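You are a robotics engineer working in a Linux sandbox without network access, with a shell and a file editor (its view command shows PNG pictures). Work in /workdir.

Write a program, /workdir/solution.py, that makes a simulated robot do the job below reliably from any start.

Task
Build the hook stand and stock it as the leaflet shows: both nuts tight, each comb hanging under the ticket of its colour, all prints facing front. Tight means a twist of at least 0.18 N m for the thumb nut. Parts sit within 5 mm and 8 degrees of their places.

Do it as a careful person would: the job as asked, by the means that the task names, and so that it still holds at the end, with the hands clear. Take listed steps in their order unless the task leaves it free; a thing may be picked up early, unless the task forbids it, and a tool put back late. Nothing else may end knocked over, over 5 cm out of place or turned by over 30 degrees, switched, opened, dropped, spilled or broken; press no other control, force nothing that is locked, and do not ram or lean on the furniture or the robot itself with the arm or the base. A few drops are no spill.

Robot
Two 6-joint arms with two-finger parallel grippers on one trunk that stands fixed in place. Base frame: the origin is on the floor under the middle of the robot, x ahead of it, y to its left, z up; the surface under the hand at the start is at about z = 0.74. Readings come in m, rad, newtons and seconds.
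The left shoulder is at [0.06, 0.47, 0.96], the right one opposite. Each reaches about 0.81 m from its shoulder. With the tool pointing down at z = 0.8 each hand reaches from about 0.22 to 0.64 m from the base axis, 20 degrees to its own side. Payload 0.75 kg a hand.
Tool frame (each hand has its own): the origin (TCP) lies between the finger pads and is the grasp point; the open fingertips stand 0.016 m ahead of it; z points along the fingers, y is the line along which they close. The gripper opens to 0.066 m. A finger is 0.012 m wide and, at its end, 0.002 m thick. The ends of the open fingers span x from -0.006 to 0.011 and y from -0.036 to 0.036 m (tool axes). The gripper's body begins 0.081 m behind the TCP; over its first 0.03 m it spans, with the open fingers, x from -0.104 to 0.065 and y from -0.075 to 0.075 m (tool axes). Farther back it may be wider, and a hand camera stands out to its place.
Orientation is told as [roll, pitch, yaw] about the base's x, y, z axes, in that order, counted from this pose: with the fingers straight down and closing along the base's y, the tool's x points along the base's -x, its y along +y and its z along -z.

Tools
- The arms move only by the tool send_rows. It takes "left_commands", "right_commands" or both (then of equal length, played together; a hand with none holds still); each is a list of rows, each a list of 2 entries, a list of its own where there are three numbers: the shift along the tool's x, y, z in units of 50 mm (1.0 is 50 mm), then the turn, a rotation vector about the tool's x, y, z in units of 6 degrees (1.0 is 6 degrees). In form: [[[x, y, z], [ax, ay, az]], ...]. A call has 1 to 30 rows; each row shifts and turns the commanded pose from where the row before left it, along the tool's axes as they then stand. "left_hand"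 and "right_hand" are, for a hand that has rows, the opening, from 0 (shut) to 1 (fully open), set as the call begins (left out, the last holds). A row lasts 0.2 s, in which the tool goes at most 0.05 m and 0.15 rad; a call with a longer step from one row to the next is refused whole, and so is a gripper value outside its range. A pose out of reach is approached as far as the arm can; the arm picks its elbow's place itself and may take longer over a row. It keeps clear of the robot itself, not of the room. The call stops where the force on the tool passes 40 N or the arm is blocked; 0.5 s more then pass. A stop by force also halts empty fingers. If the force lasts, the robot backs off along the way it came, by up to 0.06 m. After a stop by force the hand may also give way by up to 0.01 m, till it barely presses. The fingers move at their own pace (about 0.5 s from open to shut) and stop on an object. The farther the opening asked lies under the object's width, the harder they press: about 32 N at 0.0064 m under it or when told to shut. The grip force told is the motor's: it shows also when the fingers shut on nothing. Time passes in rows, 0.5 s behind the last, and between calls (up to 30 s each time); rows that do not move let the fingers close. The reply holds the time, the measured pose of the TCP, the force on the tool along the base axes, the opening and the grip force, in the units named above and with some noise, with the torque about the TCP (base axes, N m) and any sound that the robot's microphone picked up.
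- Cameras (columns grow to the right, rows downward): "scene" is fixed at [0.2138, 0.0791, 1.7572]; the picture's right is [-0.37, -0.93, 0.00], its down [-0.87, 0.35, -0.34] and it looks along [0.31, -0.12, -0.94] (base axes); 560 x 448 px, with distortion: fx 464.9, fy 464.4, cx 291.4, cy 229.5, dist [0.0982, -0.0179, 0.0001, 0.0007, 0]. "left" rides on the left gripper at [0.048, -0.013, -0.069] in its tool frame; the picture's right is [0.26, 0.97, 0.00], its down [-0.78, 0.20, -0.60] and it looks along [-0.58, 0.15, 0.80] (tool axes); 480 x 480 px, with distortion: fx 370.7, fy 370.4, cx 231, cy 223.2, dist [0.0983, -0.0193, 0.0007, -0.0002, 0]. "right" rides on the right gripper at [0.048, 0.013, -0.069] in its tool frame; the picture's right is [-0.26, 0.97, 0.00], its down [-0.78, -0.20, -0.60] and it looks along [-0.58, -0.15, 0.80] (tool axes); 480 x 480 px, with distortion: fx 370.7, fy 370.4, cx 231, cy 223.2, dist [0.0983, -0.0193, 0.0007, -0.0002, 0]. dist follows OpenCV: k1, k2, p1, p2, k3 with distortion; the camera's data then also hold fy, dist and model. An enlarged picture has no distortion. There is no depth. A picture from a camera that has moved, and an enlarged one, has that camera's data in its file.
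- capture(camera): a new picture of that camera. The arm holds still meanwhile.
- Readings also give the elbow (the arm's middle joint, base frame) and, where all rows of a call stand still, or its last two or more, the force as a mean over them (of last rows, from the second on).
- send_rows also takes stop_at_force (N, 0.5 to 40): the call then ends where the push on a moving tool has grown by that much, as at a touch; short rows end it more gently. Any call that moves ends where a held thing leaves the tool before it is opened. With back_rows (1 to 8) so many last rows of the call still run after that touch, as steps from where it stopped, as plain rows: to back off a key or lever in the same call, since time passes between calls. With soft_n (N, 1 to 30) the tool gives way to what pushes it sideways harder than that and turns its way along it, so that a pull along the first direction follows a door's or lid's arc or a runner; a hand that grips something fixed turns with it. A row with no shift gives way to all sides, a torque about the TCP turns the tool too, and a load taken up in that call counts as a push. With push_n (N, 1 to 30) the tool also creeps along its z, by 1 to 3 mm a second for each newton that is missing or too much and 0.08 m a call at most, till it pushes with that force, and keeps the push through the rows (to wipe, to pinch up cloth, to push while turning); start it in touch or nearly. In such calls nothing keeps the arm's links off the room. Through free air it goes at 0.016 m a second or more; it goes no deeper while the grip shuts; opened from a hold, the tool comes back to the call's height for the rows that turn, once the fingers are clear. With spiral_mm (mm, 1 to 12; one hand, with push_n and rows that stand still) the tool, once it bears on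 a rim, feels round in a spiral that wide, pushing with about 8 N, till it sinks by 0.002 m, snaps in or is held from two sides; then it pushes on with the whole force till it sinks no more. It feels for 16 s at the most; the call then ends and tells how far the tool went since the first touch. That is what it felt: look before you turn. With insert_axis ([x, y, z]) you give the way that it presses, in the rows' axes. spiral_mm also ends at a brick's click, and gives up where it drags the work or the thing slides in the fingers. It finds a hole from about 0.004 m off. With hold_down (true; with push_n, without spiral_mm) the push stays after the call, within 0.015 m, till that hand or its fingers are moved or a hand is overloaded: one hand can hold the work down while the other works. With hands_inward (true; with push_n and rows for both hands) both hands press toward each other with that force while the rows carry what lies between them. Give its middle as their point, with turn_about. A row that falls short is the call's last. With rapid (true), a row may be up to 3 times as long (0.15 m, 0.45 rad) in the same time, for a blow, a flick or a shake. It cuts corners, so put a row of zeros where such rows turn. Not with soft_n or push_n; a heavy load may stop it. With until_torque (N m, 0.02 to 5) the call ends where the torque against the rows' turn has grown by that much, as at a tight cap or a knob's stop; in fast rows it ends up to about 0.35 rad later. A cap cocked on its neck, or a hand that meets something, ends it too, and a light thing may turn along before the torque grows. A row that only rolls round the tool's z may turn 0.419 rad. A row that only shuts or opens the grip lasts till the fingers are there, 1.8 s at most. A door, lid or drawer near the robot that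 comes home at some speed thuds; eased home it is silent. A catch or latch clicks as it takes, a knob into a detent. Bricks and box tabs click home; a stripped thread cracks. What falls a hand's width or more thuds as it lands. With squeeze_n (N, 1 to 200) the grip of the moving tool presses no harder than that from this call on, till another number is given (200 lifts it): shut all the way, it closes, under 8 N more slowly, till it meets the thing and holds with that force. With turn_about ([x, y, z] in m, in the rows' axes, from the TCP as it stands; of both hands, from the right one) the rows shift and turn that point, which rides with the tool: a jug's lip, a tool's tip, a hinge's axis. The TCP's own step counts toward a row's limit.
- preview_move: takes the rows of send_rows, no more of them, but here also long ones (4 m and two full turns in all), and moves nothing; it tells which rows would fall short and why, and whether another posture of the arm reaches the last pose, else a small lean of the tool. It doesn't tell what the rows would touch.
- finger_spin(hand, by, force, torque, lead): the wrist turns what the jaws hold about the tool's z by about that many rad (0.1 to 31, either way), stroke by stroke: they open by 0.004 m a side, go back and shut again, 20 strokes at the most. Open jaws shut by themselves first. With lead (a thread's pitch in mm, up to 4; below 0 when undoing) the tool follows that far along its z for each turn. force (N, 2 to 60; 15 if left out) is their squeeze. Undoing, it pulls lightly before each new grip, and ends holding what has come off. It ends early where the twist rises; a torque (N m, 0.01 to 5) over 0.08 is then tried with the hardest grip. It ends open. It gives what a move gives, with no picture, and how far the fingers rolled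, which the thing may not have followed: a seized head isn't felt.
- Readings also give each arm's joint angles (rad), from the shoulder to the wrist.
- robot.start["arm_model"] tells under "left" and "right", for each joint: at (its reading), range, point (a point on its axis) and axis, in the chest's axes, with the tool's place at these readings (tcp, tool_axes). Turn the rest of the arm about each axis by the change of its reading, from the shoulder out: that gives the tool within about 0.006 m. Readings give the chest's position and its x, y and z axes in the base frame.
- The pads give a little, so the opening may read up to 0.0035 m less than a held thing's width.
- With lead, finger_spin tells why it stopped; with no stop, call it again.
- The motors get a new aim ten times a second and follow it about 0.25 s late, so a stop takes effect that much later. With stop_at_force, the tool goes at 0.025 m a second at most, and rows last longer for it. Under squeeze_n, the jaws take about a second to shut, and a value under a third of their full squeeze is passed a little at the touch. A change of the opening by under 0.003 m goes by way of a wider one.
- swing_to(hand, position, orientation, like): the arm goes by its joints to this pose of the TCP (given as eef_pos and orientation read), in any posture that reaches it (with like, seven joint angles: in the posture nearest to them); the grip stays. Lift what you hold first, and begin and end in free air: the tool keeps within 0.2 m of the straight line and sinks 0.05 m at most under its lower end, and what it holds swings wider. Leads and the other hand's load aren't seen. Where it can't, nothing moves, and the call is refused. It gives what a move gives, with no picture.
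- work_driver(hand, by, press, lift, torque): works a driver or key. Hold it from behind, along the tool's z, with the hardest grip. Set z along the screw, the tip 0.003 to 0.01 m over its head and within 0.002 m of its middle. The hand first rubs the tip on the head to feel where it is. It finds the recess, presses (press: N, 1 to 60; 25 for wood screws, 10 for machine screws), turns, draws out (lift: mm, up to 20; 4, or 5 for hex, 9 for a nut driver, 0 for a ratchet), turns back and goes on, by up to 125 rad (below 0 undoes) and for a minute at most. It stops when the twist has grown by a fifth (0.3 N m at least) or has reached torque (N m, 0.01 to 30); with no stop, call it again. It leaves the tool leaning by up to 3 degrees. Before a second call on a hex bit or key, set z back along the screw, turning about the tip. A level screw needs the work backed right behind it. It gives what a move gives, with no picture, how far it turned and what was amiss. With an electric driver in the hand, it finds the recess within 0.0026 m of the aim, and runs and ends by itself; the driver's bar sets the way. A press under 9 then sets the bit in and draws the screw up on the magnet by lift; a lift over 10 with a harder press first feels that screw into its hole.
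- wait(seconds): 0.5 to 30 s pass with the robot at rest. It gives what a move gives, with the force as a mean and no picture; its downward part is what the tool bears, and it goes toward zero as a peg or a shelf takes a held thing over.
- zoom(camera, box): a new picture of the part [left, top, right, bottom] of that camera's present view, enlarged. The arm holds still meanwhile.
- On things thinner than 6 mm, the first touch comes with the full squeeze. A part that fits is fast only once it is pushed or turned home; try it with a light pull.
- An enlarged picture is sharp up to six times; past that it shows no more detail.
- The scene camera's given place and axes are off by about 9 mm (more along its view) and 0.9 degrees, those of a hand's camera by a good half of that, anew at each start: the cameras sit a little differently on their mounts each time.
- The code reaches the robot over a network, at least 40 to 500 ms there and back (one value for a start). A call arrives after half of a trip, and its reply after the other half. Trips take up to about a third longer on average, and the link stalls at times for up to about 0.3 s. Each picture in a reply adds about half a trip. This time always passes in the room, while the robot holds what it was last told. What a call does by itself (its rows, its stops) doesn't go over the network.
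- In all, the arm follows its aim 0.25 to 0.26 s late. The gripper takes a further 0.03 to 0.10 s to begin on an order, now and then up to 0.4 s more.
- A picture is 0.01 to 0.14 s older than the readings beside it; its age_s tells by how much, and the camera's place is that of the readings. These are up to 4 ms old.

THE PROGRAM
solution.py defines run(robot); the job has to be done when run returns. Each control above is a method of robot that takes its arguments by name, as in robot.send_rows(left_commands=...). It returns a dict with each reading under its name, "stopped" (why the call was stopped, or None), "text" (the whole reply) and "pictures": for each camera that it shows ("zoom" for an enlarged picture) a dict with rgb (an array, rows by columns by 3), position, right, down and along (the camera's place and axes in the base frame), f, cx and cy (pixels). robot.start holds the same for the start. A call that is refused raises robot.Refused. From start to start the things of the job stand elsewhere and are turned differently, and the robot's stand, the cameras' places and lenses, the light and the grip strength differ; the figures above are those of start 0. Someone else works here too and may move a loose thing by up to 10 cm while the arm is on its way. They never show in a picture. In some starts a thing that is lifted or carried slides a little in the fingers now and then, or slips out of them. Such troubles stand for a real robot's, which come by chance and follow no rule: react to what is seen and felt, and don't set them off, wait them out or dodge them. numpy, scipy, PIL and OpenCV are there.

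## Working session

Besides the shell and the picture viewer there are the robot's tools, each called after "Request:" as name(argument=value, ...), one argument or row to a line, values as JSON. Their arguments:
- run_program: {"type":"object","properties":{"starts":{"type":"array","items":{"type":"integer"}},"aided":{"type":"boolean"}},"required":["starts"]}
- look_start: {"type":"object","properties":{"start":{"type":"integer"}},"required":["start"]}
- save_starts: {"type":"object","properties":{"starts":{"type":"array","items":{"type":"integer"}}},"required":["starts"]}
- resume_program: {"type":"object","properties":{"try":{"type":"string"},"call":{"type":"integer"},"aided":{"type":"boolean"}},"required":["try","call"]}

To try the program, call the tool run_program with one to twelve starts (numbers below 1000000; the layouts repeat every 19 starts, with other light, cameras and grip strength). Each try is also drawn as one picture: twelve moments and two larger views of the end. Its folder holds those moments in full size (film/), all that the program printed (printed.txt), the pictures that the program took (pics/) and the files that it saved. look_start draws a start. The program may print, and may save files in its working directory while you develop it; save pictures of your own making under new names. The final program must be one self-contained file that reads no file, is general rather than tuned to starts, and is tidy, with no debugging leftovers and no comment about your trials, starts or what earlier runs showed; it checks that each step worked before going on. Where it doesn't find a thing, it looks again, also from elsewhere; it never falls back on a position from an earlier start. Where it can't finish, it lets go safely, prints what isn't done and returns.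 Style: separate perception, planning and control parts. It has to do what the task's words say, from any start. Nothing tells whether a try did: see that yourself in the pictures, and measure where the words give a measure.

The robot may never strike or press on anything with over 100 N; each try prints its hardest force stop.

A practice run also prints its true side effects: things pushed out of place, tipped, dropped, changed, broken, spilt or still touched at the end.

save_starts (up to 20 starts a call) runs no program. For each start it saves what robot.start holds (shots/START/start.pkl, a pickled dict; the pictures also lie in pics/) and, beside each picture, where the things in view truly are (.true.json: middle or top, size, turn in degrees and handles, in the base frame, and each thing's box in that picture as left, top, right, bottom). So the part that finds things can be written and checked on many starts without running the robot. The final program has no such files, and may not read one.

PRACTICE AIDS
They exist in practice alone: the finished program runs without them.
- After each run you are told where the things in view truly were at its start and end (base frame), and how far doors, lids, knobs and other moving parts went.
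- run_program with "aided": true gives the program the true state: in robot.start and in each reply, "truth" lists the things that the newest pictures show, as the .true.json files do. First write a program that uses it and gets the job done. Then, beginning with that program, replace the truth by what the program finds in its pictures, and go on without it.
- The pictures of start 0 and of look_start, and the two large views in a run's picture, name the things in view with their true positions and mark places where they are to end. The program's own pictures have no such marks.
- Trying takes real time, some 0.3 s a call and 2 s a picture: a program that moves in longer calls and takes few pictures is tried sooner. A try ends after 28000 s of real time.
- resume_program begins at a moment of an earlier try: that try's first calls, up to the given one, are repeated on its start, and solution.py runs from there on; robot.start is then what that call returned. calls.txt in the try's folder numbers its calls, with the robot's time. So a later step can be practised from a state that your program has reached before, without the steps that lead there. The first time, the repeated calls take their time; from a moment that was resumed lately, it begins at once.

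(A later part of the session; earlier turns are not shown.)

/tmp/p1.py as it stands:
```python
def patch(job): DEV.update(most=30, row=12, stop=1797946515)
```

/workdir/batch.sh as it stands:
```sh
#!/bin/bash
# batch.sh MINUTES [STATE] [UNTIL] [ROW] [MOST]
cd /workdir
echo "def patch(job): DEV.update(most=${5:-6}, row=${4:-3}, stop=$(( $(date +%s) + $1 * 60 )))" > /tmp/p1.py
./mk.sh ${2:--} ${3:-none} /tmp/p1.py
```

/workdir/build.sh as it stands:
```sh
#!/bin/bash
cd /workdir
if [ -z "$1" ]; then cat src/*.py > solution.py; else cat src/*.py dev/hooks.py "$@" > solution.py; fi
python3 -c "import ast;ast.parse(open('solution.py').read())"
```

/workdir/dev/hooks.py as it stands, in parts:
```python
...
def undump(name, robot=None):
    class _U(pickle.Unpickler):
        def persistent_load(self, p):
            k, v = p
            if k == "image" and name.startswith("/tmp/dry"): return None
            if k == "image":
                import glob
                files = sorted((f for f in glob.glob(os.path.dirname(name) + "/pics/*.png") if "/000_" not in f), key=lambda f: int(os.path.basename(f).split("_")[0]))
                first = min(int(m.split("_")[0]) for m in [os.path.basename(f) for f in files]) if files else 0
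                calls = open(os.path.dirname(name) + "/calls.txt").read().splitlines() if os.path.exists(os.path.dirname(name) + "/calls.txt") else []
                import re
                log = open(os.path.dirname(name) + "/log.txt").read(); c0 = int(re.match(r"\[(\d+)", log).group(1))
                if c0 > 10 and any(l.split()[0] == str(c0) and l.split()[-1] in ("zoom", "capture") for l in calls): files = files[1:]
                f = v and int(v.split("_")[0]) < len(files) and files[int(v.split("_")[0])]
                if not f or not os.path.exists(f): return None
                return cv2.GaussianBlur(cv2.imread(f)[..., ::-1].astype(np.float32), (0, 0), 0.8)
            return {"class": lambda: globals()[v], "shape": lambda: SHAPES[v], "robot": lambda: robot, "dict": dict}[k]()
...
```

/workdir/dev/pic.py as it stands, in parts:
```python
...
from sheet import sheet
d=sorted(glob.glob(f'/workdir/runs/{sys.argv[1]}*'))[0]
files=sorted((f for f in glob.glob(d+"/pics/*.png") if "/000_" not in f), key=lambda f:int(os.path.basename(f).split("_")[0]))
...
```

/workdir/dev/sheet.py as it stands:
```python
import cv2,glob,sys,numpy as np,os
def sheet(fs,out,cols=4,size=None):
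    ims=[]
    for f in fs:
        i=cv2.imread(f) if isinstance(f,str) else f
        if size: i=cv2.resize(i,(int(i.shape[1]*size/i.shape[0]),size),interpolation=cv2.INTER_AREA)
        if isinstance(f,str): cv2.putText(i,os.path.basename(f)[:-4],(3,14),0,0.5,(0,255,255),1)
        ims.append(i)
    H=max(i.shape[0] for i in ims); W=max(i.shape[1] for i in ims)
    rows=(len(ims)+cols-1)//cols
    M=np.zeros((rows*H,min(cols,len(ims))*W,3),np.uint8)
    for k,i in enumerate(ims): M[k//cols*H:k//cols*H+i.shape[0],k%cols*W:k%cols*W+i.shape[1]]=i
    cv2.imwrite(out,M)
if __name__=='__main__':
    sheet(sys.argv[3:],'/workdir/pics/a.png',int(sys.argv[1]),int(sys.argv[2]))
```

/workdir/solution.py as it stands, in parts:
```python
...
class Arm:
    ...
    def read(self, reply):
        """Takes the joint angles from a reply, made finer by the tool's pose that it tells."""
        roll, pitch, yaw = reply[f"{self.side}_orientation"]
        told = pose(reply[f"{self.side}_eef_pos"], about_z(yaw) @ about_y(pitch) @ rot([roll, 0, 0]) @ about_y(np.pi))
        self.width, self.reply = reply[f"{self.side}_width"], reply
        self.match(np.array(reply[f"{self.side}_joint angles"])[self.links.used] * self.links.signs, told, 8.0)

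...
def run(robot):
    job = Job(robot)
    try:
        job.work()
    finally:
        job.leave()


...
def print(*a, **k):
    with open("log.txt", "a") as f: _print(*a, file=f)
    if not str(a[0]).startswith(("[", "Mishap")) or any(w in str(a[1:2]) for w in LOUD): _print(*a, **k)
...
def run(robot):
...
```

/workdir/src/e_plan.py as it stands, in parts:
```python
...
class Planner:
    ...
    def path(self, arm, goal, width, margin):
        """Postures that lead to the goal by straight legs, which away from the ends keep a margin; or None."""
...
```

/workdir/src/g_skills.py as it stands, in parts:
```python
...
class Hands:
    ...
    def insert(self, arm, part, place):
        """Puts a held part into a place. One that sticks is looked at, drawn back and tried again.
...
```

View /workdir/runs/054_start242/film.png

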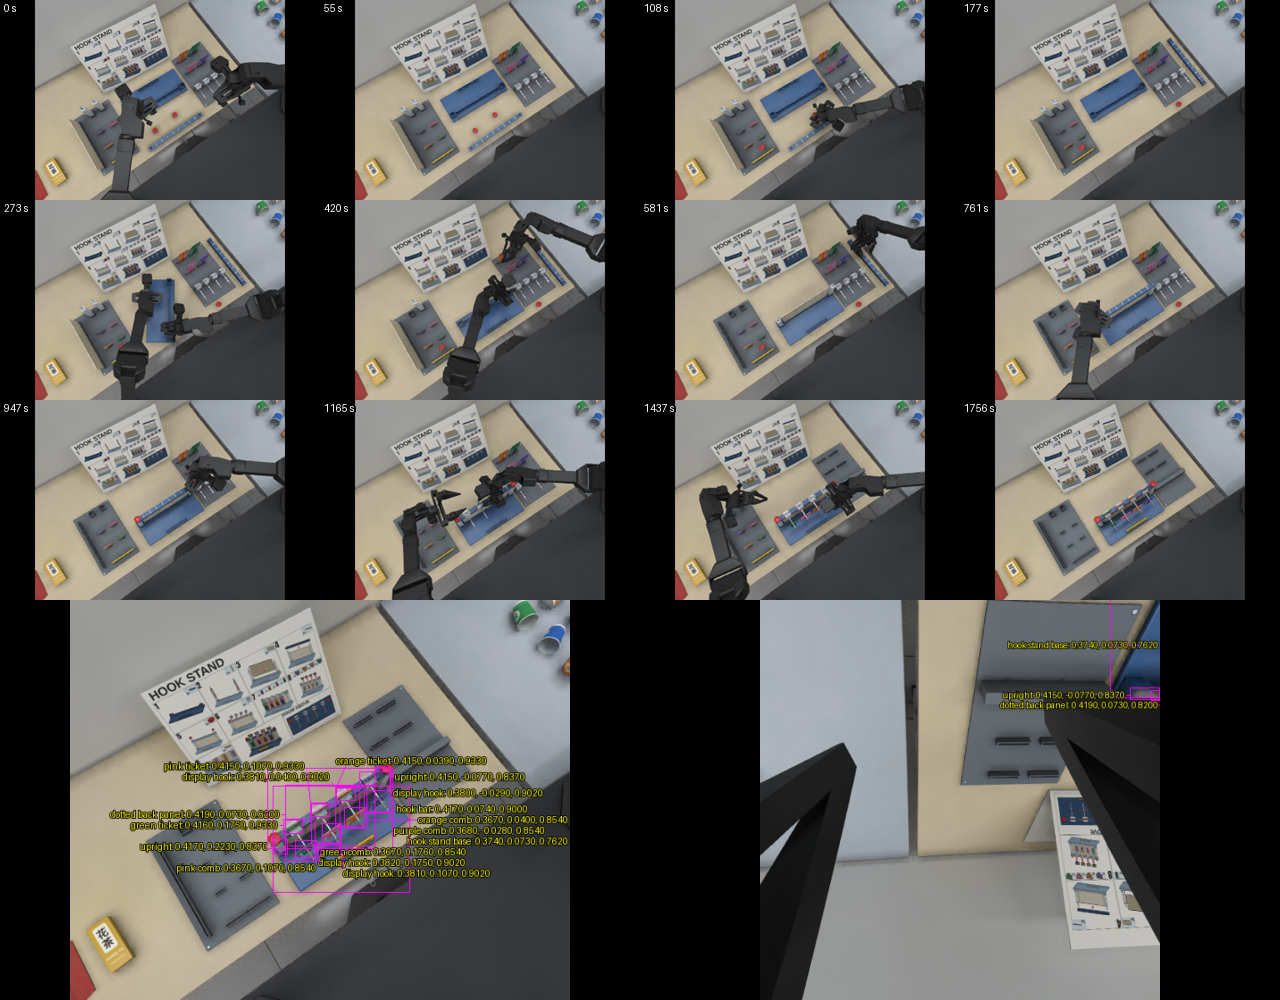

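```bash
cd /workdir && ./build.sh && wc -l solution.py && cat src/a_geometry.py && python3 - <<'E'
import ast,re
s=open('solution.py').read(); t=ast.parse(s)
names=[n.name for n in ast.walk(t) if isinstance(n,(ast.FunctionDef,ast.ClassDef))]
names+=[x.id for n in ast.walk(t) if isinstance(n,ast.Assign) for tt in n.targets for x in ast.walk(tt) if isinstance(x,ast.Name)]
names+=[x.attr for n in ast.walk(t) if isinstance(n,ast.Assign) for tt in n.targets for x in ast.walk(tt) if isinstance(x,ast.Attribute)]
print('once:',sorted({n for n in names if len(re.findall(r'\b'+n+r'\b',s))<2}))
print('longest',max(map(len,s.splitlines())), 'open(' in s, re.findall(r'(?i)start \d|trial run|layout|debug',s))
E
```

```text
3023 solution.py
"""Builds the hook stand and stocks it, with two arms and three cameras.

The kit's shapes are known; where they are is measured by fitting their edges to pictures. One hand carries a
part while the other hand's camera watches it go in. The parts of this file: geometry, the kit, perception,
planning, control, and the job.
"""
import contextlib
import copy
import heapq
import itertools
from collections import namedtuple

import cv2
import numpy as np
from scipy.spatial import ConvexHull

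MM = 0.001
DEG = np.pi / 180
UP = np.array([0.0, 0.0, 1.0])


class Trouble(Exception):
    """A step did not work; the message tells how."""


# ======================================================================================
# Geometry: poses are 4 x 4 matrices, twists are (shift, rotation vector)
# ======================================================================================

def rot(vector):
    return cv2.Rodrigues(np.asarray(vector, float))[0]


def about_y(angle):
    cosine, sine = np.cos(angle), np.sin(angle)
    return np.array([[cosine, 0, sine], [0, 1, 0], [-sine, 0, cosine]])


def about_z(angle):
    cosine, sine = np.cos(angle), np.sin(angle)
    return np.array([[cosine, -sine, 0], [sine, cosine, 0], [0, 0, 1]])


def rotvec(matrix):
    """Rotation vector of a rotation matrix, exact also for very small turns."""
    skew = np.array([matrix[2, 1] - matrix[1, 2], matrix[0, 2] - matrix[2, 0], matrix[1, 0] - matrix[0, 1]]) / 2
    sine, cosine = np.linalg.norm(skew), (np.trace(matrix) - 1) / 2
    if cosine < -0.99:
        return cv2.Rodrigues(np.ascontiguousarray(matrix))[0].ravel()
    return skew * (np.arctan2(sine, cosine) / sine if sine > 1e-9 else 1.0)


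def pose(position=(0, 0, 0), rotation=None):
    result = np.eye(4)
    result[:3, 3] = position
    if rotation is not None:
        result[:3, :3] = rotation
    return result


def at(x=0.0, y=0.0, z=0.0, yaw=0.0):
    """Pose from millimetres and degrees."""
    return pose(np.array([x, y, z]) * MM, about_z(yaw * DEG))


def inv(T):
    return pose(-T[:3, :3].T @ T[:3, 3], T[:3, :3].T)


def trued(T):
    """A pose freed of the rounding errors that pile up in its axes."""
    left, _, right = np.linalg.svd(T[:3, :3])
    return pose(T[:3, 3], left @ right)


def apply(T, points):
    return np.asarray(points) @ T[:3, :3].T + T[:3, 3]


def shifted(T, shift):
    return pose(T[:3, 3] + shift, T[:3, :3])


def twisted(T, twist):
    """T shifted, and turned about its own origin, along the axes of its parent."""
    return pose(T[:3, 3] + twist[:3], rot(twist[3:]) @ T[:3, :3])


def twist_between(start, end):
    return np.concatenate([end[:3, 3] - start[:3, 3], rotvec(end[:3, :3] @ start[:3, :3].T)])


def gap_between(start, end):
    """Distance and angle between two poses."""
    twist = twist_between(start, end)
    return np.linalg.norm(twist[:3]), np.linalg.norm(twist[3:])


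def yaw_of(T):
    return np.arctan2(T[1, 0] - T[0, 1], T[0, 0] + T[1, 1])


def tilt_of(T):
    return np.arccos(np.clip(T[2, 2], -1, 1))


def wrap(angle):
    return (angle + np.pi) % (2 * np.pi) - np.pi


def unit(vector):
    vector = np.asarray(vector, float)
    return vector / np.maximum(np.linalg.norm(vector, axis=-1, keepdims=True), 1e-12)


def cross(a, b):
    return a[..., [1, 2, 0]] * b[..., [2, 0, 1]] - a[..., [2, 0, 1]] * b[..., [1, 2, 0]]


class Solid:
    """A convex piece of a thing, from its corners in millimetres; edges blunter than smooth show only as outline."""

    def __init__(self, corners, colour, smooth=0.0, edges=True, hollow=None):
        self.corners = np.asarray(corners, float) * MM
        self.colour, self.smooth, self.has_edges, self.hollow = colour, smooth, edges, hollow

    def faces_and_edges(self):
        hull = ConvexHull(self.corners)
        planes, face_of = [], []
        for equation in hull.equations:
            same = [i for i, plane in enumerate(planes) if np.abs(plane - equation).max() < 1e-6]
            face_of.append(same[0] if same else len(planes))
            if not same:
                planes.append(equation)
        edges = []
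        for i, (triangle, neighbours) in enumerate(zip(hull.simplices, hull.neighbors)):
            for k, j in enumerate(neighbours):
                if j > i and face_of[i] != face_of[j]:
                    edges.append((triangle[(k + 1) % 3], triangle[(k + 2) % 3], face_of[i], face_of[j]))
        return np.array(planes), edges


class Shape:
    """A rigid thing made of convex solids, with the edges that a camera can see on it."""
    FACES = 14

    def __init__(self, solids, rings=()):
        self.solids = solids
        self.corners = np.vstack([solid.corners for solid in solids] + [ring[0] * MM for ring in rings])
        self.planes = np.tile([0.0, 0.0, 0.0, -1.0], (len(solids), self.FACES, 1))
        self.colours = np.zeros((len(solids), self.FACES, 3))
        self.hulls = np.zeros((len(solids), 8, 3))
        self.hull_normals = np.tile(np.eye(3), (len(solids), 3, 1))
        ends, normals, outline, paint = [], [], [], []
        first = 0
        for i, solid in enumerate(solids):
            planes, edges = solid.faces_and_edges()
            self.planes[i, :len(planes)] = planes
            self.colours[i] = solid.colour
            if len(solid.corners) == 8 and len(planes) == 6:
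                self.hulls[i], self.hull_normals[i, 3:] = solid.corners, planes[:, :3]
            else:
                self.hulls[i] = list(itertools.product(*zip(solid.corners.min(0), solid.corners.max(0))))
            if solid.hollow is not None:
                self.colours[i, :len(planes)][planes[:, :3] @ solid.hollow > 0.99] *= 0.55
            for a, b, f, g in edges if solid.has_edges else ():
                ends.append((first + a, first + b))
                normals.append((planes[f, :3], planes[g, :3]))
                outline.append(planes[f, :3] @ planes[g, :3] > np.cos(solid.smooth))
                paint.append(np.zeros(3))
            first += len(solid.corners)
        for corners, normal, inner_colour in rings:
            for k in range(len(corners)):
                ends.append((first + k, first + (k + 1) % len(corners)))
                normals.append((normal, normal))
                outline.append(False)
                paint.append(inner_colour)
            first += len(corners)
        self.ends = np.array(ends, int).reshape(-1, 2)
        self.normals = np.array(normals, float).reshape(-1, 2, 3)
        self.outline_only = np.array(outline, bool)
        self.paint = np.array(paint, float).reshape(-1, 3)
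        self.low, self.high = self.corners.min(0), self.corners.max(0)
        self.middle = (self.low + self.high) / 2
        self.radius = np.linalg.norm(self.high - self.low) / 2
        self.bounds = np.array(list(itertools.product(*zip(self.low, self.high))))
        self.colour = solids[0].colour
        volumes = np.array([ConvexHull(solid.corners).volume for solid in solids])
        self.balance = volumes @ [solid.corners.mean(0) for solid in solids] / volumes.sum()

    def resting_poses(self):
        """The ways in which it can lie on a level surface, with its balance point over the origin."""
        hull, poses = ConvexHull(self.corners), []
        for plane in hull.equations:
            if any(T[2, :3] @ plane[:3] < -0.99 for T in poses):
                continue
            axis = np.cross(plane[:3], -UP + [1e-9, 0, 0])
            rotation = rot(unit(axis) * np.arccos(np.clip(-plane[2], -1, 1)))
            corners = (self.corners - self.balance) @ rotation.T
            feet = cv2.convexHull(np.float32(corners[corners[:, 2] < corners[:, 2].min() + 0.2 * MM, :2] / MM))
            if cv2.pointPolygonTest(feet, (0, 0), True) > -0.09 * corners[:, 2].min() / MM:
                poses.append(pose(-rotation @ self.balance - UP * corners[:, 2].min(), rotation))
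        return poses


def box(x, y, z, colour, **options):
    return Solid(list(itertools.product(x, y, z)), colour, **options)


def span(half, middle=0.0):
    return middle - half, middle + half


def prism(section, axis, extent, colour, **options):
    """A convex section, given in the two other coordinates, drawn out along an axis."""
    return Solid([np.insert(np.array(point, float), axis, end) for point in section for end in extent],
                 colour, **options)


def circle(radius, middle=(0.0, 0.0, 0.0), count=12):
    angles = (np.arange(count) + 0.5) * 2 * np.pi / count
    return np.column_stack([np.cos(angles), np.sin(angles), 0 * angles]) * radius * (1 + 1.6 / count ** 2) + middle


def rod(start, end, radius, colour, **options):
    axis = unit(np.subtract(end, start))
    across = unit(np.cross(axis, [0.0, 1.0, 0.0]))
    ring = circle(radius) @ np.array([across, np.cross(axis, across), axis])
    return Solid(np.vstack([ring + start, ring + end]), colour, smooth=50 * DEG, **options)


def pocket(middle, half, wall, z, lead, colour, ends=True):
    """Four mitred walls round a rectangular hole whose mouth is chamfered by lead (width, depth)."""
    section = [(0, z[0]), (wall, z[0]), (wall, z[1]), (lead[0], z[1]), (0, z[1] - lead[1])]
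    walls = []
    for axis, side in itertools.product((0, 1) if ends else (0,), (-1, 1)):
        corners = []
        for (out, height), end in itertools.product(section, (-1, 1)):
            corner = [0.0, 0.0, height]
            corner[axis] = middle[axis] + side * (half[axis] + out)
            corner[1 - axis] = middle[1 - axis] + end * (half[1 - axis] + out * ends)
            corners.append(corner)
        walls.append(Solid(corners, colour, hollow=-side * np.eye(3)[axis]))
    return walls


class Frame:
    """A place in a tree of poses; with a shape it is a thing that can be seen and hit."""

    def __init__(self, name, local, parent=None, shape=None):
        self.name, self.local, self.parent, self.shape = name, local, parent, shape

    @property
    def world(self):
        return self.local if self.parent is None else self.parent.world @ self.local

    @world.setter
    def world(self, T):
        self.local = trued(T if self.parent is None else inv(self.parent.world) @ T)

    def chain(self):
        return [self] + (self.parent.chain() if self.parent else [])

    def attach(self, parent):
        T = self.world
        self.parent = parent
        self.world = T
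once: ['__len__']
longest 127 False []
```

```bash
cd /workdir && mkdir -p keep && cp solution.py keep/final_v1.py && rm -rf keep/src_v1 && cp -r src keep/src_v1
```

```text
(no output)
```

Request:
run_program(
  starts=[1000,1001,1002,1003,1004,1005,1006,1007,1008,1009,1010,1011],
)

```text
start 1000: the simulator could not run this start; take another

start 1001: the simulator could not run this start; take another

start 1002: the simulator could not run this start; take another

start 1003: the simulator could not run this start; take another

start 1004: the simulator could not run this start; take another

start 1005: the simulator could not run this start; take another

start 1006: the simulator could not run this start; take another

start 1007: the simulator could not run this start; take another

start 1008: the simulator could not run this start; take another

start 1009: the simulator could not run this start; take another

start 1010: the simulator could not run this start; take another

start 1011: the simulator could not run this start; take another
```

```bash
cd /workdir; ls -d runs/05[5-9]* 2>&1 | head; for d in runs/055*; do ls -la $d; break; done 2>&1 | head; free -m; df -h /workdir /tmp | tail -2; ps aux --sort=-%mem | head -5 | cut -c1-150; time python3 -c "import solution; print(solution.run)"; cmp solution.py keep/final_v1.py && echo same
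```

```text
runs/055_start1000
runs/055_start1001
runs/055_start1002
runs/055_start1003
runs/055_start1004
runs/055_start1005
runs/055_start1006
runs/055_start1007
runs/055_start1008
runs/055_start1009
total 172
drwxr-xr-x   4 agent agent   4096 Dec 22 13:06 .
drwxr-xr-x 144 agent agent   4096 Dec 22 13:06 ..
drwxr-xr-x   2 agent agent   4096 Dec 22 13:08 .link
drwxr-xr-x   2 agent agent   4096 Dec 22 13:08 pics
-rw-r--r--   1 agent agent      0 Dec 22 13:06 printed.txt
-rw-r--r--   1 agent agent 159476 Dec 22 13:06 solution.py
               total        used        free      shared  buff/cache   available
Mem:            3984         360        3178          13         690        3624
Swap:              0           0           0
/dev/vda        252G  4.0G   78G   5% /
/dev/vda        252G  4.0G   78G   5% /
USER       PID %CPU %MEM    VSZ   RSS TTY      STAT START   TIME COMMAND
root         1  0.7  0.3  66736 14216 ?        S<Ll 12:20   0:20 /process_api --firecracker-init --addr 0.0.0.0:2024 --max-ws-buffer-size 32768 --bloc
agent     1664  0.0  0.1   5768  4696 ?        Ss   12:22   0:00 bash /dev/fd/3
agent     3077  0.0  0.1   7112  4236 ?        R    13:08   0:00 ps aux --sort=-%mem
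<function run at 0x7f7d209b2a20>
same
real	0m0.537s
user	0m0.578s
sys	0m0.053s
```

```bash
cd /workdir && for d in runs/055*; do echo "$d pics $(ls $d/pics 2>/dev/null | wc -l) printed $(wc -c < $d/printed.txt 2>/dev/null) first $(stat -c %y $d/solution.py | cut -c12-19) last $(stat -c %y $d/pics 2>/dev/null| cut -c12-19)"; done; ls runs/055_start1000/pics | tail -4
```

```text
runs/055_start1000 pics 118 printed 0 first 13:06:00 last 13:08:23
runs/055_start1001 pics 126 printed 0 first 13:05:58 last 13:08:26
runs/055_start1002 pics 102 printed 0 first 13:06:16 last 13:08:27
runs/055_start1003 pics 136 printed 0 first 13:05:41 last 13:08:23
runs/055_start1004 pics 152 printed 0 first 13:05:37 last 13:08:24
runs/055_start1005 pics 158 printed 0 first 13:05:37 last 13:08:26
runs/055_start1006 pics 112 printed 88 first 13:06:17 last 13:08:25
runs/055_start1007 pics 122 printed 0 first 13:05:57 last 13:08:20
runs/055_start1008 pics 110 printed 0 first 13:06:14 last 13:08:26
runs/055_start1009 pics 102 printed 0 first 13:06:15 last 13:08:27
runs/055_start1010 pics 90 printed 0 first 13:05:59 last 13:08:27
runs/055_start1011 pics 142 printed 0 first 13:05:40 last 13:08:21
133_zoom.json
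133_zoom.png
134_zoom.json
134_zoom.png
```

```bash
cd /workdir && cat runs/055_start1006/printed.txt; ./batch.sh 60 - none 12 30 && python3 - <<'E'
import subprocess,resource,glob
subprocess.run(['python3','dev/dry.py','105'],stdout=subprocess.DEVNULL)
print('peak MB',resource.getrusage(resource.RUSAGE_CHILDREN).ru_maxrss/1024)
E
./build.sh && cmp solution.py keep/final_v1.py && echo final
```

```text
Mishap: the nut lies otherwise than thought.
Mishap: the nut is not where it should be.
peak MB 85.37109375
final
Traceback (most recent call last):
  File "/workdir/dev/dry.py", line 22, in <module>
    j=Job(Hybrid(arg)); DEV['job']=j; Arm.send=send; j.survey()
          ~~~~~~^^^^^
  File "/workdir/dev/base0.py", line 35, in __init__
    n=int(run.split('start')[1]); Fake.__init__(s,n%19); d=f'/workdir/runs/{run}/pics/'
          ~~~~~~~~~~~~~~~~~~^^^
IndexError: list index out of range
```

Request:
run_program(
  starts=[1012,1013,1014,1015],
)

```text
start 1012: the program ran to its end; ended at 1574 s after 1262 calls; force stops 0; side effects: none; picture: runs/056_start1012/film.png
truly, at the start (base frame, m): hook stand base middle [0.507, -0.008, 0.762], turned -80.0 degrees; upright middle [0.605, 0.245, 0.829], turned -90.0 degrees; upright middle [0.605, 0.305, 0.829], turned -90.0 degrees; dotted back panel middle [0.47, 0.38, 0.812], turned 0.0 degrees; hook bar middle [0.292, -0.134, 0.751], turned -88.0 degrees; display hook middle [0.384, -0.233, 0.779], turned -90.0 degrees; green comb middle [0.597, -0.335, 0.801], turned -90.0 degrees; green ticket middle [0.415, 0.24, 0.766], turned -90.0 degrees; display hook middle [0.384, -0.285, 0.779], turned -90.0 degrees; pink comb middle [0.517, -0.255, 0.801], turned -90.0 degrees; pink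 ticket middle [0.495, 0.24, 0.766], turned -90.0 degrees; display hook middle [0.384, -0.337, 0.779], turned -90.0 degrees; orange comb middle [0.597, -0.255, 0.801], turned -90.0 degrees; orange ticket middle [0.415, 0.31, 0.766], turned -90.0 degrees; display hook middle [0.384, -0.389, 0.779], turned -90.0 degrees; purple comb middle [0.517, -0.335, 0.801], turned -90.0 degrees
truly, at the end (base frame, m): hook stand base middle [0.381, 0.014, 0.762], turned -91.0 degrees; upright middle [0.425, 0.164, 0.837], turned 179.0 degrees; upright middle [0.422, -0.136, 0.837], turned -92.0 degrees; dotted back panel middle [0.427, 0.014, 0.82], turned -91.0 degrees; hook bar middle [0.424, 0.014, 0.9], turned 89.0 degrees; display hook middle [0.387, -0.02, 0.902], turned -91.0 degrees; green comb middle [0.372, 0.116, 0.854], turned -91.0 degrees; green ticket middle [0.423, 0.115, 0.933], turned -91.0 degrees; display hook middle [0.386, -0.088, 0.902], turned -91.0 degrees; pink comb middle [0.373, 0.048, 0.854], turned -91.0 degrees; pink ticket middle [0.423, 0.047, 0.933], turned -91.0 degrees; display hook middle [0.388, 0.048, 0.902], turned -91.0 degrees; orange comb middle [0.373, -0.02, 0.854], turned -92.0 degrees; orange ticket middle [0.421, -0.021, 0.933], turned -91.0 degrees; display hook middle [0.389, 0.116, 0.902], turned -91.0 degrees; purple comb middle [0.371, -0.088, 0.854], turned -90.0 degrees
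Mishap: the nut is not where it should be.
Mishap: the nut is not where it should be.
The stand is built and stocked.

start 1013: the program ran to its end; ended at 1512 s after 1203 calls; force stops 0; side effects: none; picture: runs/056_start1013/film.png
truly, at the start (base frame, m): hook stand base middle [0.537, -0.023, 0.762], turned -89.0 degrees; upright middle [0.555, 0.245, 0.829], turned -90.0 degrees; upright middle [0.555, 0.305, 0.829], turned -90.0 degrees; dotted back panel middle [0.42, 0.38, 0.812], turned 0.0 degrees; hook bar middle [0.385, 0.012, 0.751], turned -88.0 degrees; display hook middle [0.334, -0.233, 0.779], turned -90.0 degrees; green comb middle [0.547, -0.335, 0.801], turned -90.0 degrees; green ticket middle [0.365, 0.24, 0.766], turned -90.0 degrees; display hook middle [0.334, -0.285, 0.779], turned -90.0 degrees; pink comb middle [0.467, -0.255, 0.801], turned -90.0 degrees; pink ticket middle [0.445, 0.24, 0.766], turned -90.0 degrees; display hook middle [0.334, -0.337, 0.779], turned -90.0 degrees; orange comb middle [0.547, -0.255, 0.801], turned -90.0 degrees; orange ticket middle [0.365, 0.31, 0.766], turned -90.0 degrees; display hook middle [0.334, -0.389, 0.779], turned -90.0 degrees; purple comb middle [0.467, -0.335, 0.801], turned -90.0 degrees
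truly, at the end (base frame, m): hook stand base middle [0.38, 0.009, 0.762], turned -91.0 degrees; upright middle [0.425, 0.158, 0.837], turned -92.0 degrees; upright middle [0.421, -0.141, 0.837], turned -91.0 degrees; dotted back panel middle [0.42, 0.008, 0.82], turned -91.0 degrees; hook bar middle [0.423, 0.009, 0.9], turned -90.0 degrees; display hook middle [0.386, -0.094, 0.902], turned -90.0 degrees; green comb middle [0.372, 0.112, 0.854], turned -90.0 degrees; green ticket middle [0.421, 0.111, 0.933], turned -90.0 degrees; display hook middle [0.387, -0.026, 0.902], turned -90.0 degrees; pink comb middle [0.373, 0.042, 0.854], turned -90.0 degrees; pink ticket middle [0.421, 0.042, 0.933], turned -90.0 degrees; display hook middle [0.387, 0.042, 0.902], turned -90.0 degrees; orange comb middle [0.373, -0.026, 0.854], turned -90.0 degrees; orange ticket middle [0.421, -0.027, 0.933], turned -90.0 degrees; display hook middle [0.387, 0.112, 0.902], turned -90.0 degrees; purple comb middle [0.373, -0.094, 0.854], turned -89.0 degrees
Mishap: the nut is not where it should be.
Mishap: the upright is not where it should be.
The stand is built and stocked.

start 1014: the program ran to its end; ended at 2129 s after 1321 calls; force stops 0; side effects: none; picture: runs/056_start1014/film.png
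truly, at the start (base frame, m): hook stand base middle [0.562, 0.025, 0.762], turned 93.0 degrees; upright middle [0.605, 0.245, 0.829], turned -90.0 degrees; upright middle [0.605, 0.305, 0.829], turned -90.0 degrees; dotted back panel middle [0.47, 0.38, 0.812], turned 0.0 degrees; hook bar middle [0.453, -0.015, 0.751], turned -91.0 degrees; display hook middle [0.384, -0.233, 0.779], turned -90.0 degrees; green comb middle [0.597, -0.335, 0.801], turned -90.0 degrees; green ticket middle [0.415, 0.24, 0.766], turned -90.0 degrees; display hook middle [0.384, -0.285, 0.779], turned -90.0 degrees; pink comb middle [0.517, -0.255, 0.801], turned -90.0 degrees; pink ticket middle [0.495, 0.24, 0.766], turned -90.0 degrees; display hook middle [0.384, -0.337, 0.779], turned -90.0 degrees; orange comb middle [0.597, -0.255, 0.801], turned -90.0 degrees; orange ticket middle [0.415, 0.31, 0.766], turned -90.0 degrees; display hook middle [0.384, -0.389, 0.779], turned -90.0 degrees; purple comb middle [0.517, -0.335, 0.801], turned -90.0 degrees
truly, at the end (base frame, m): hook stand base middle [0.369, 0.016, 0.762], turned -90.0 degrees; upright middle [0.411, 0.166, 0.837], turned -91.0 degrees; upright middle [0.412, -0.134, 0.837], turned -91.0 degrees; dotted back panel middle [0.409, 0.016, 0.82], turned -90.0 degrees; hook bar middle [0.411, 0.016, 0.9], turned -90.0 degrees; display hook middle [0.376, -0.087, 0.902], turned -90.0 degrees; green comb middle [0.36, 0.117, 0.854], turned -90.0 degrees; green ticket middle [0.409, 0.117, 0.933], turned -90.0 degrees; display hook middle [0.375, -0.019, 0.902], turned -90.0 degrees; pink comb middle [0.363, 0.05, 0.854], turned -89.0 degrees; pink ticket middle [0.409, 0.05, 0.933], turned -90.0 degrees; display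 hook middle [0.375, 0.117, 0.902], turned -90.0 degrees; orange comb middle [0.363, -0.02, 0.854], turned -89.0 degrees; orange ticket middle [0.409, -0.02, 0.933], turned -90.0 degrees; display hook middle [0.375, 0.05, 0.902], turned -90.0 degrees; purple comb middle [0.361, -0.087, 0.854], turned -91.0 degrees
Mishap: the base lies otherwise than thought.
Mishap: the sign went in askew.
The stand is built and stocked.

start 1015: the program ran to its end; ended at 1606 s after 1249 calls; force stops 0; side effects: none; picture: runs/056_start1015/film.png
truly, at the start (base frame, m): hook stand base middle [0.543, 0.086, 0.762], turned -89.0 degrees; upright middle [0.605, 0.345, 0.829], turned -90.0 degrees; upright middle [0.605, 0.405, 0.829], turned -90.0 degrees; dotted back panel middle [0.47, 0.48, 0.812], turned 0.0 degrees; hook bar middle [0.396, 0.1, 0.751], turned -91.0 degrees; display hook middle [0.384, -0.133, 0.779], turned -90.0 degrees; green comb middle [0.597, -0.235, 0.801], turned -90.0 degrees; green ticket middle [0.415, 0.34, 0.766], turned -90.0 degrees; display hook middle [0.384, -0.185, 0.779], turned -90.0 degrees; pink comb middle [0.517, -0.155, 0.801], turned -90.0 degrees; pink ticket middle [0.495, 0.34, 0.766], turned -90.0 degrees; display hook middle [0.384, -0.237, 0.779], turned -90.0 degrees; orange comb middle [0.597, -0.155, 0.801], turned -90.0 degrees; orange ticket middle [0.415, 0.41, 0.766], turned -90.0 degrees; display hook middle [0.384, -0.289, 0.779], turned -90.0 degrees; purple comb middle [0.517, -0.235, 0.801], turned -90.0 degrees
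truly, at the end (base frame, m): hook stand base middle [0.375, 0.076, 0.762], turned -89.0 degrees; upright middle [0.416, 0.227, 0.837], turned 90.0 degrees; upright middle [0.42, -0.073, 0.837], turned -90.0 degrees; dotted back panel middle [0.415, 0.077, 0.82], turned -89.0 degrees; hook bar middle [0.418, 0.078, 0.9], turned -89.0 degrees; display hook middle [0.382, 0.042, 0.902], turned -89.0 degrees; green comb middle [0.367, 0.178, 0.854], turned -90.0 degrees; green ticket middle [0.414, 0.179, 0.933], turned -89.0 degrees; display hook middle [0.383, -0.025, 0.902], turned -89.0 degrees; pink comb middle [0.367, 0.112, 0.854], turned -89.0 degrees; pink ticket middle [0.415, 0.113, 0.933], turned -89.0 degrees; display hook middle [0.38, 0.178, 0.902], turned -89.0 degrees; orange comb middle [0.369, 0.042, 0.854], turned -88.0 degrees; orange ticket middle [0.416, 0.043, 0.933], turned -89.0 degrees; display hook middle [0.381, 0.112, 0.902], turned -89.0 degrees; purple comb middle [0.369, -0.024, 0.854], turned -92.0 degrees
Mishap: the fingers did not close on the nut as they should.
The stand is built and stocked.
```

```bash
cd /workdir && cat > dev/end.py <<'E'
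"""python3 dev/end.py RUNPREFIX: last whole hand pictures of each try"""
import sys,glob,os,cv2
sys.path.insert(0,'/workdir/dev')
from sheet import sheet
ims=[]
for d in sorted(glob.glob(f'/workdir/runs/{sys.argv[1]}*')):
    fs=sorted(glob.glob(d+'/pics/*.png'),key=lambda f:int(os.path.basename(f).split('_')[0]))
    l=[f for f in fs if f.endswith('left.png')][-1]; r=[f for f in fs if f.endswith('right.png')][-1]
    for f in (l,r,fs[-2],fs[-1]):
        i=cv2.imread(f); cv2.putText(i,d.split('start')[1]+' '+os.path.basename(f)[:-4],(3,14),0,0.5,(0,255,255),1); ims.append(cv2.resize(i,(480,int(480*i.shape[0]/i.shape[1]))))
sheet(ims,'/workdir/pics/a.png',4)
E
rm -f pics/a.png; python3 dev/end.py 056; head -3 runs/056_start1012/calls.txt; ls runs/056_start1012
```

```text
1 3.6 s send_rows
2 5.8 s send_rows
3 5.9 s capture
calls.txt
film
film.png
pics
printed.txt
solution.py
```

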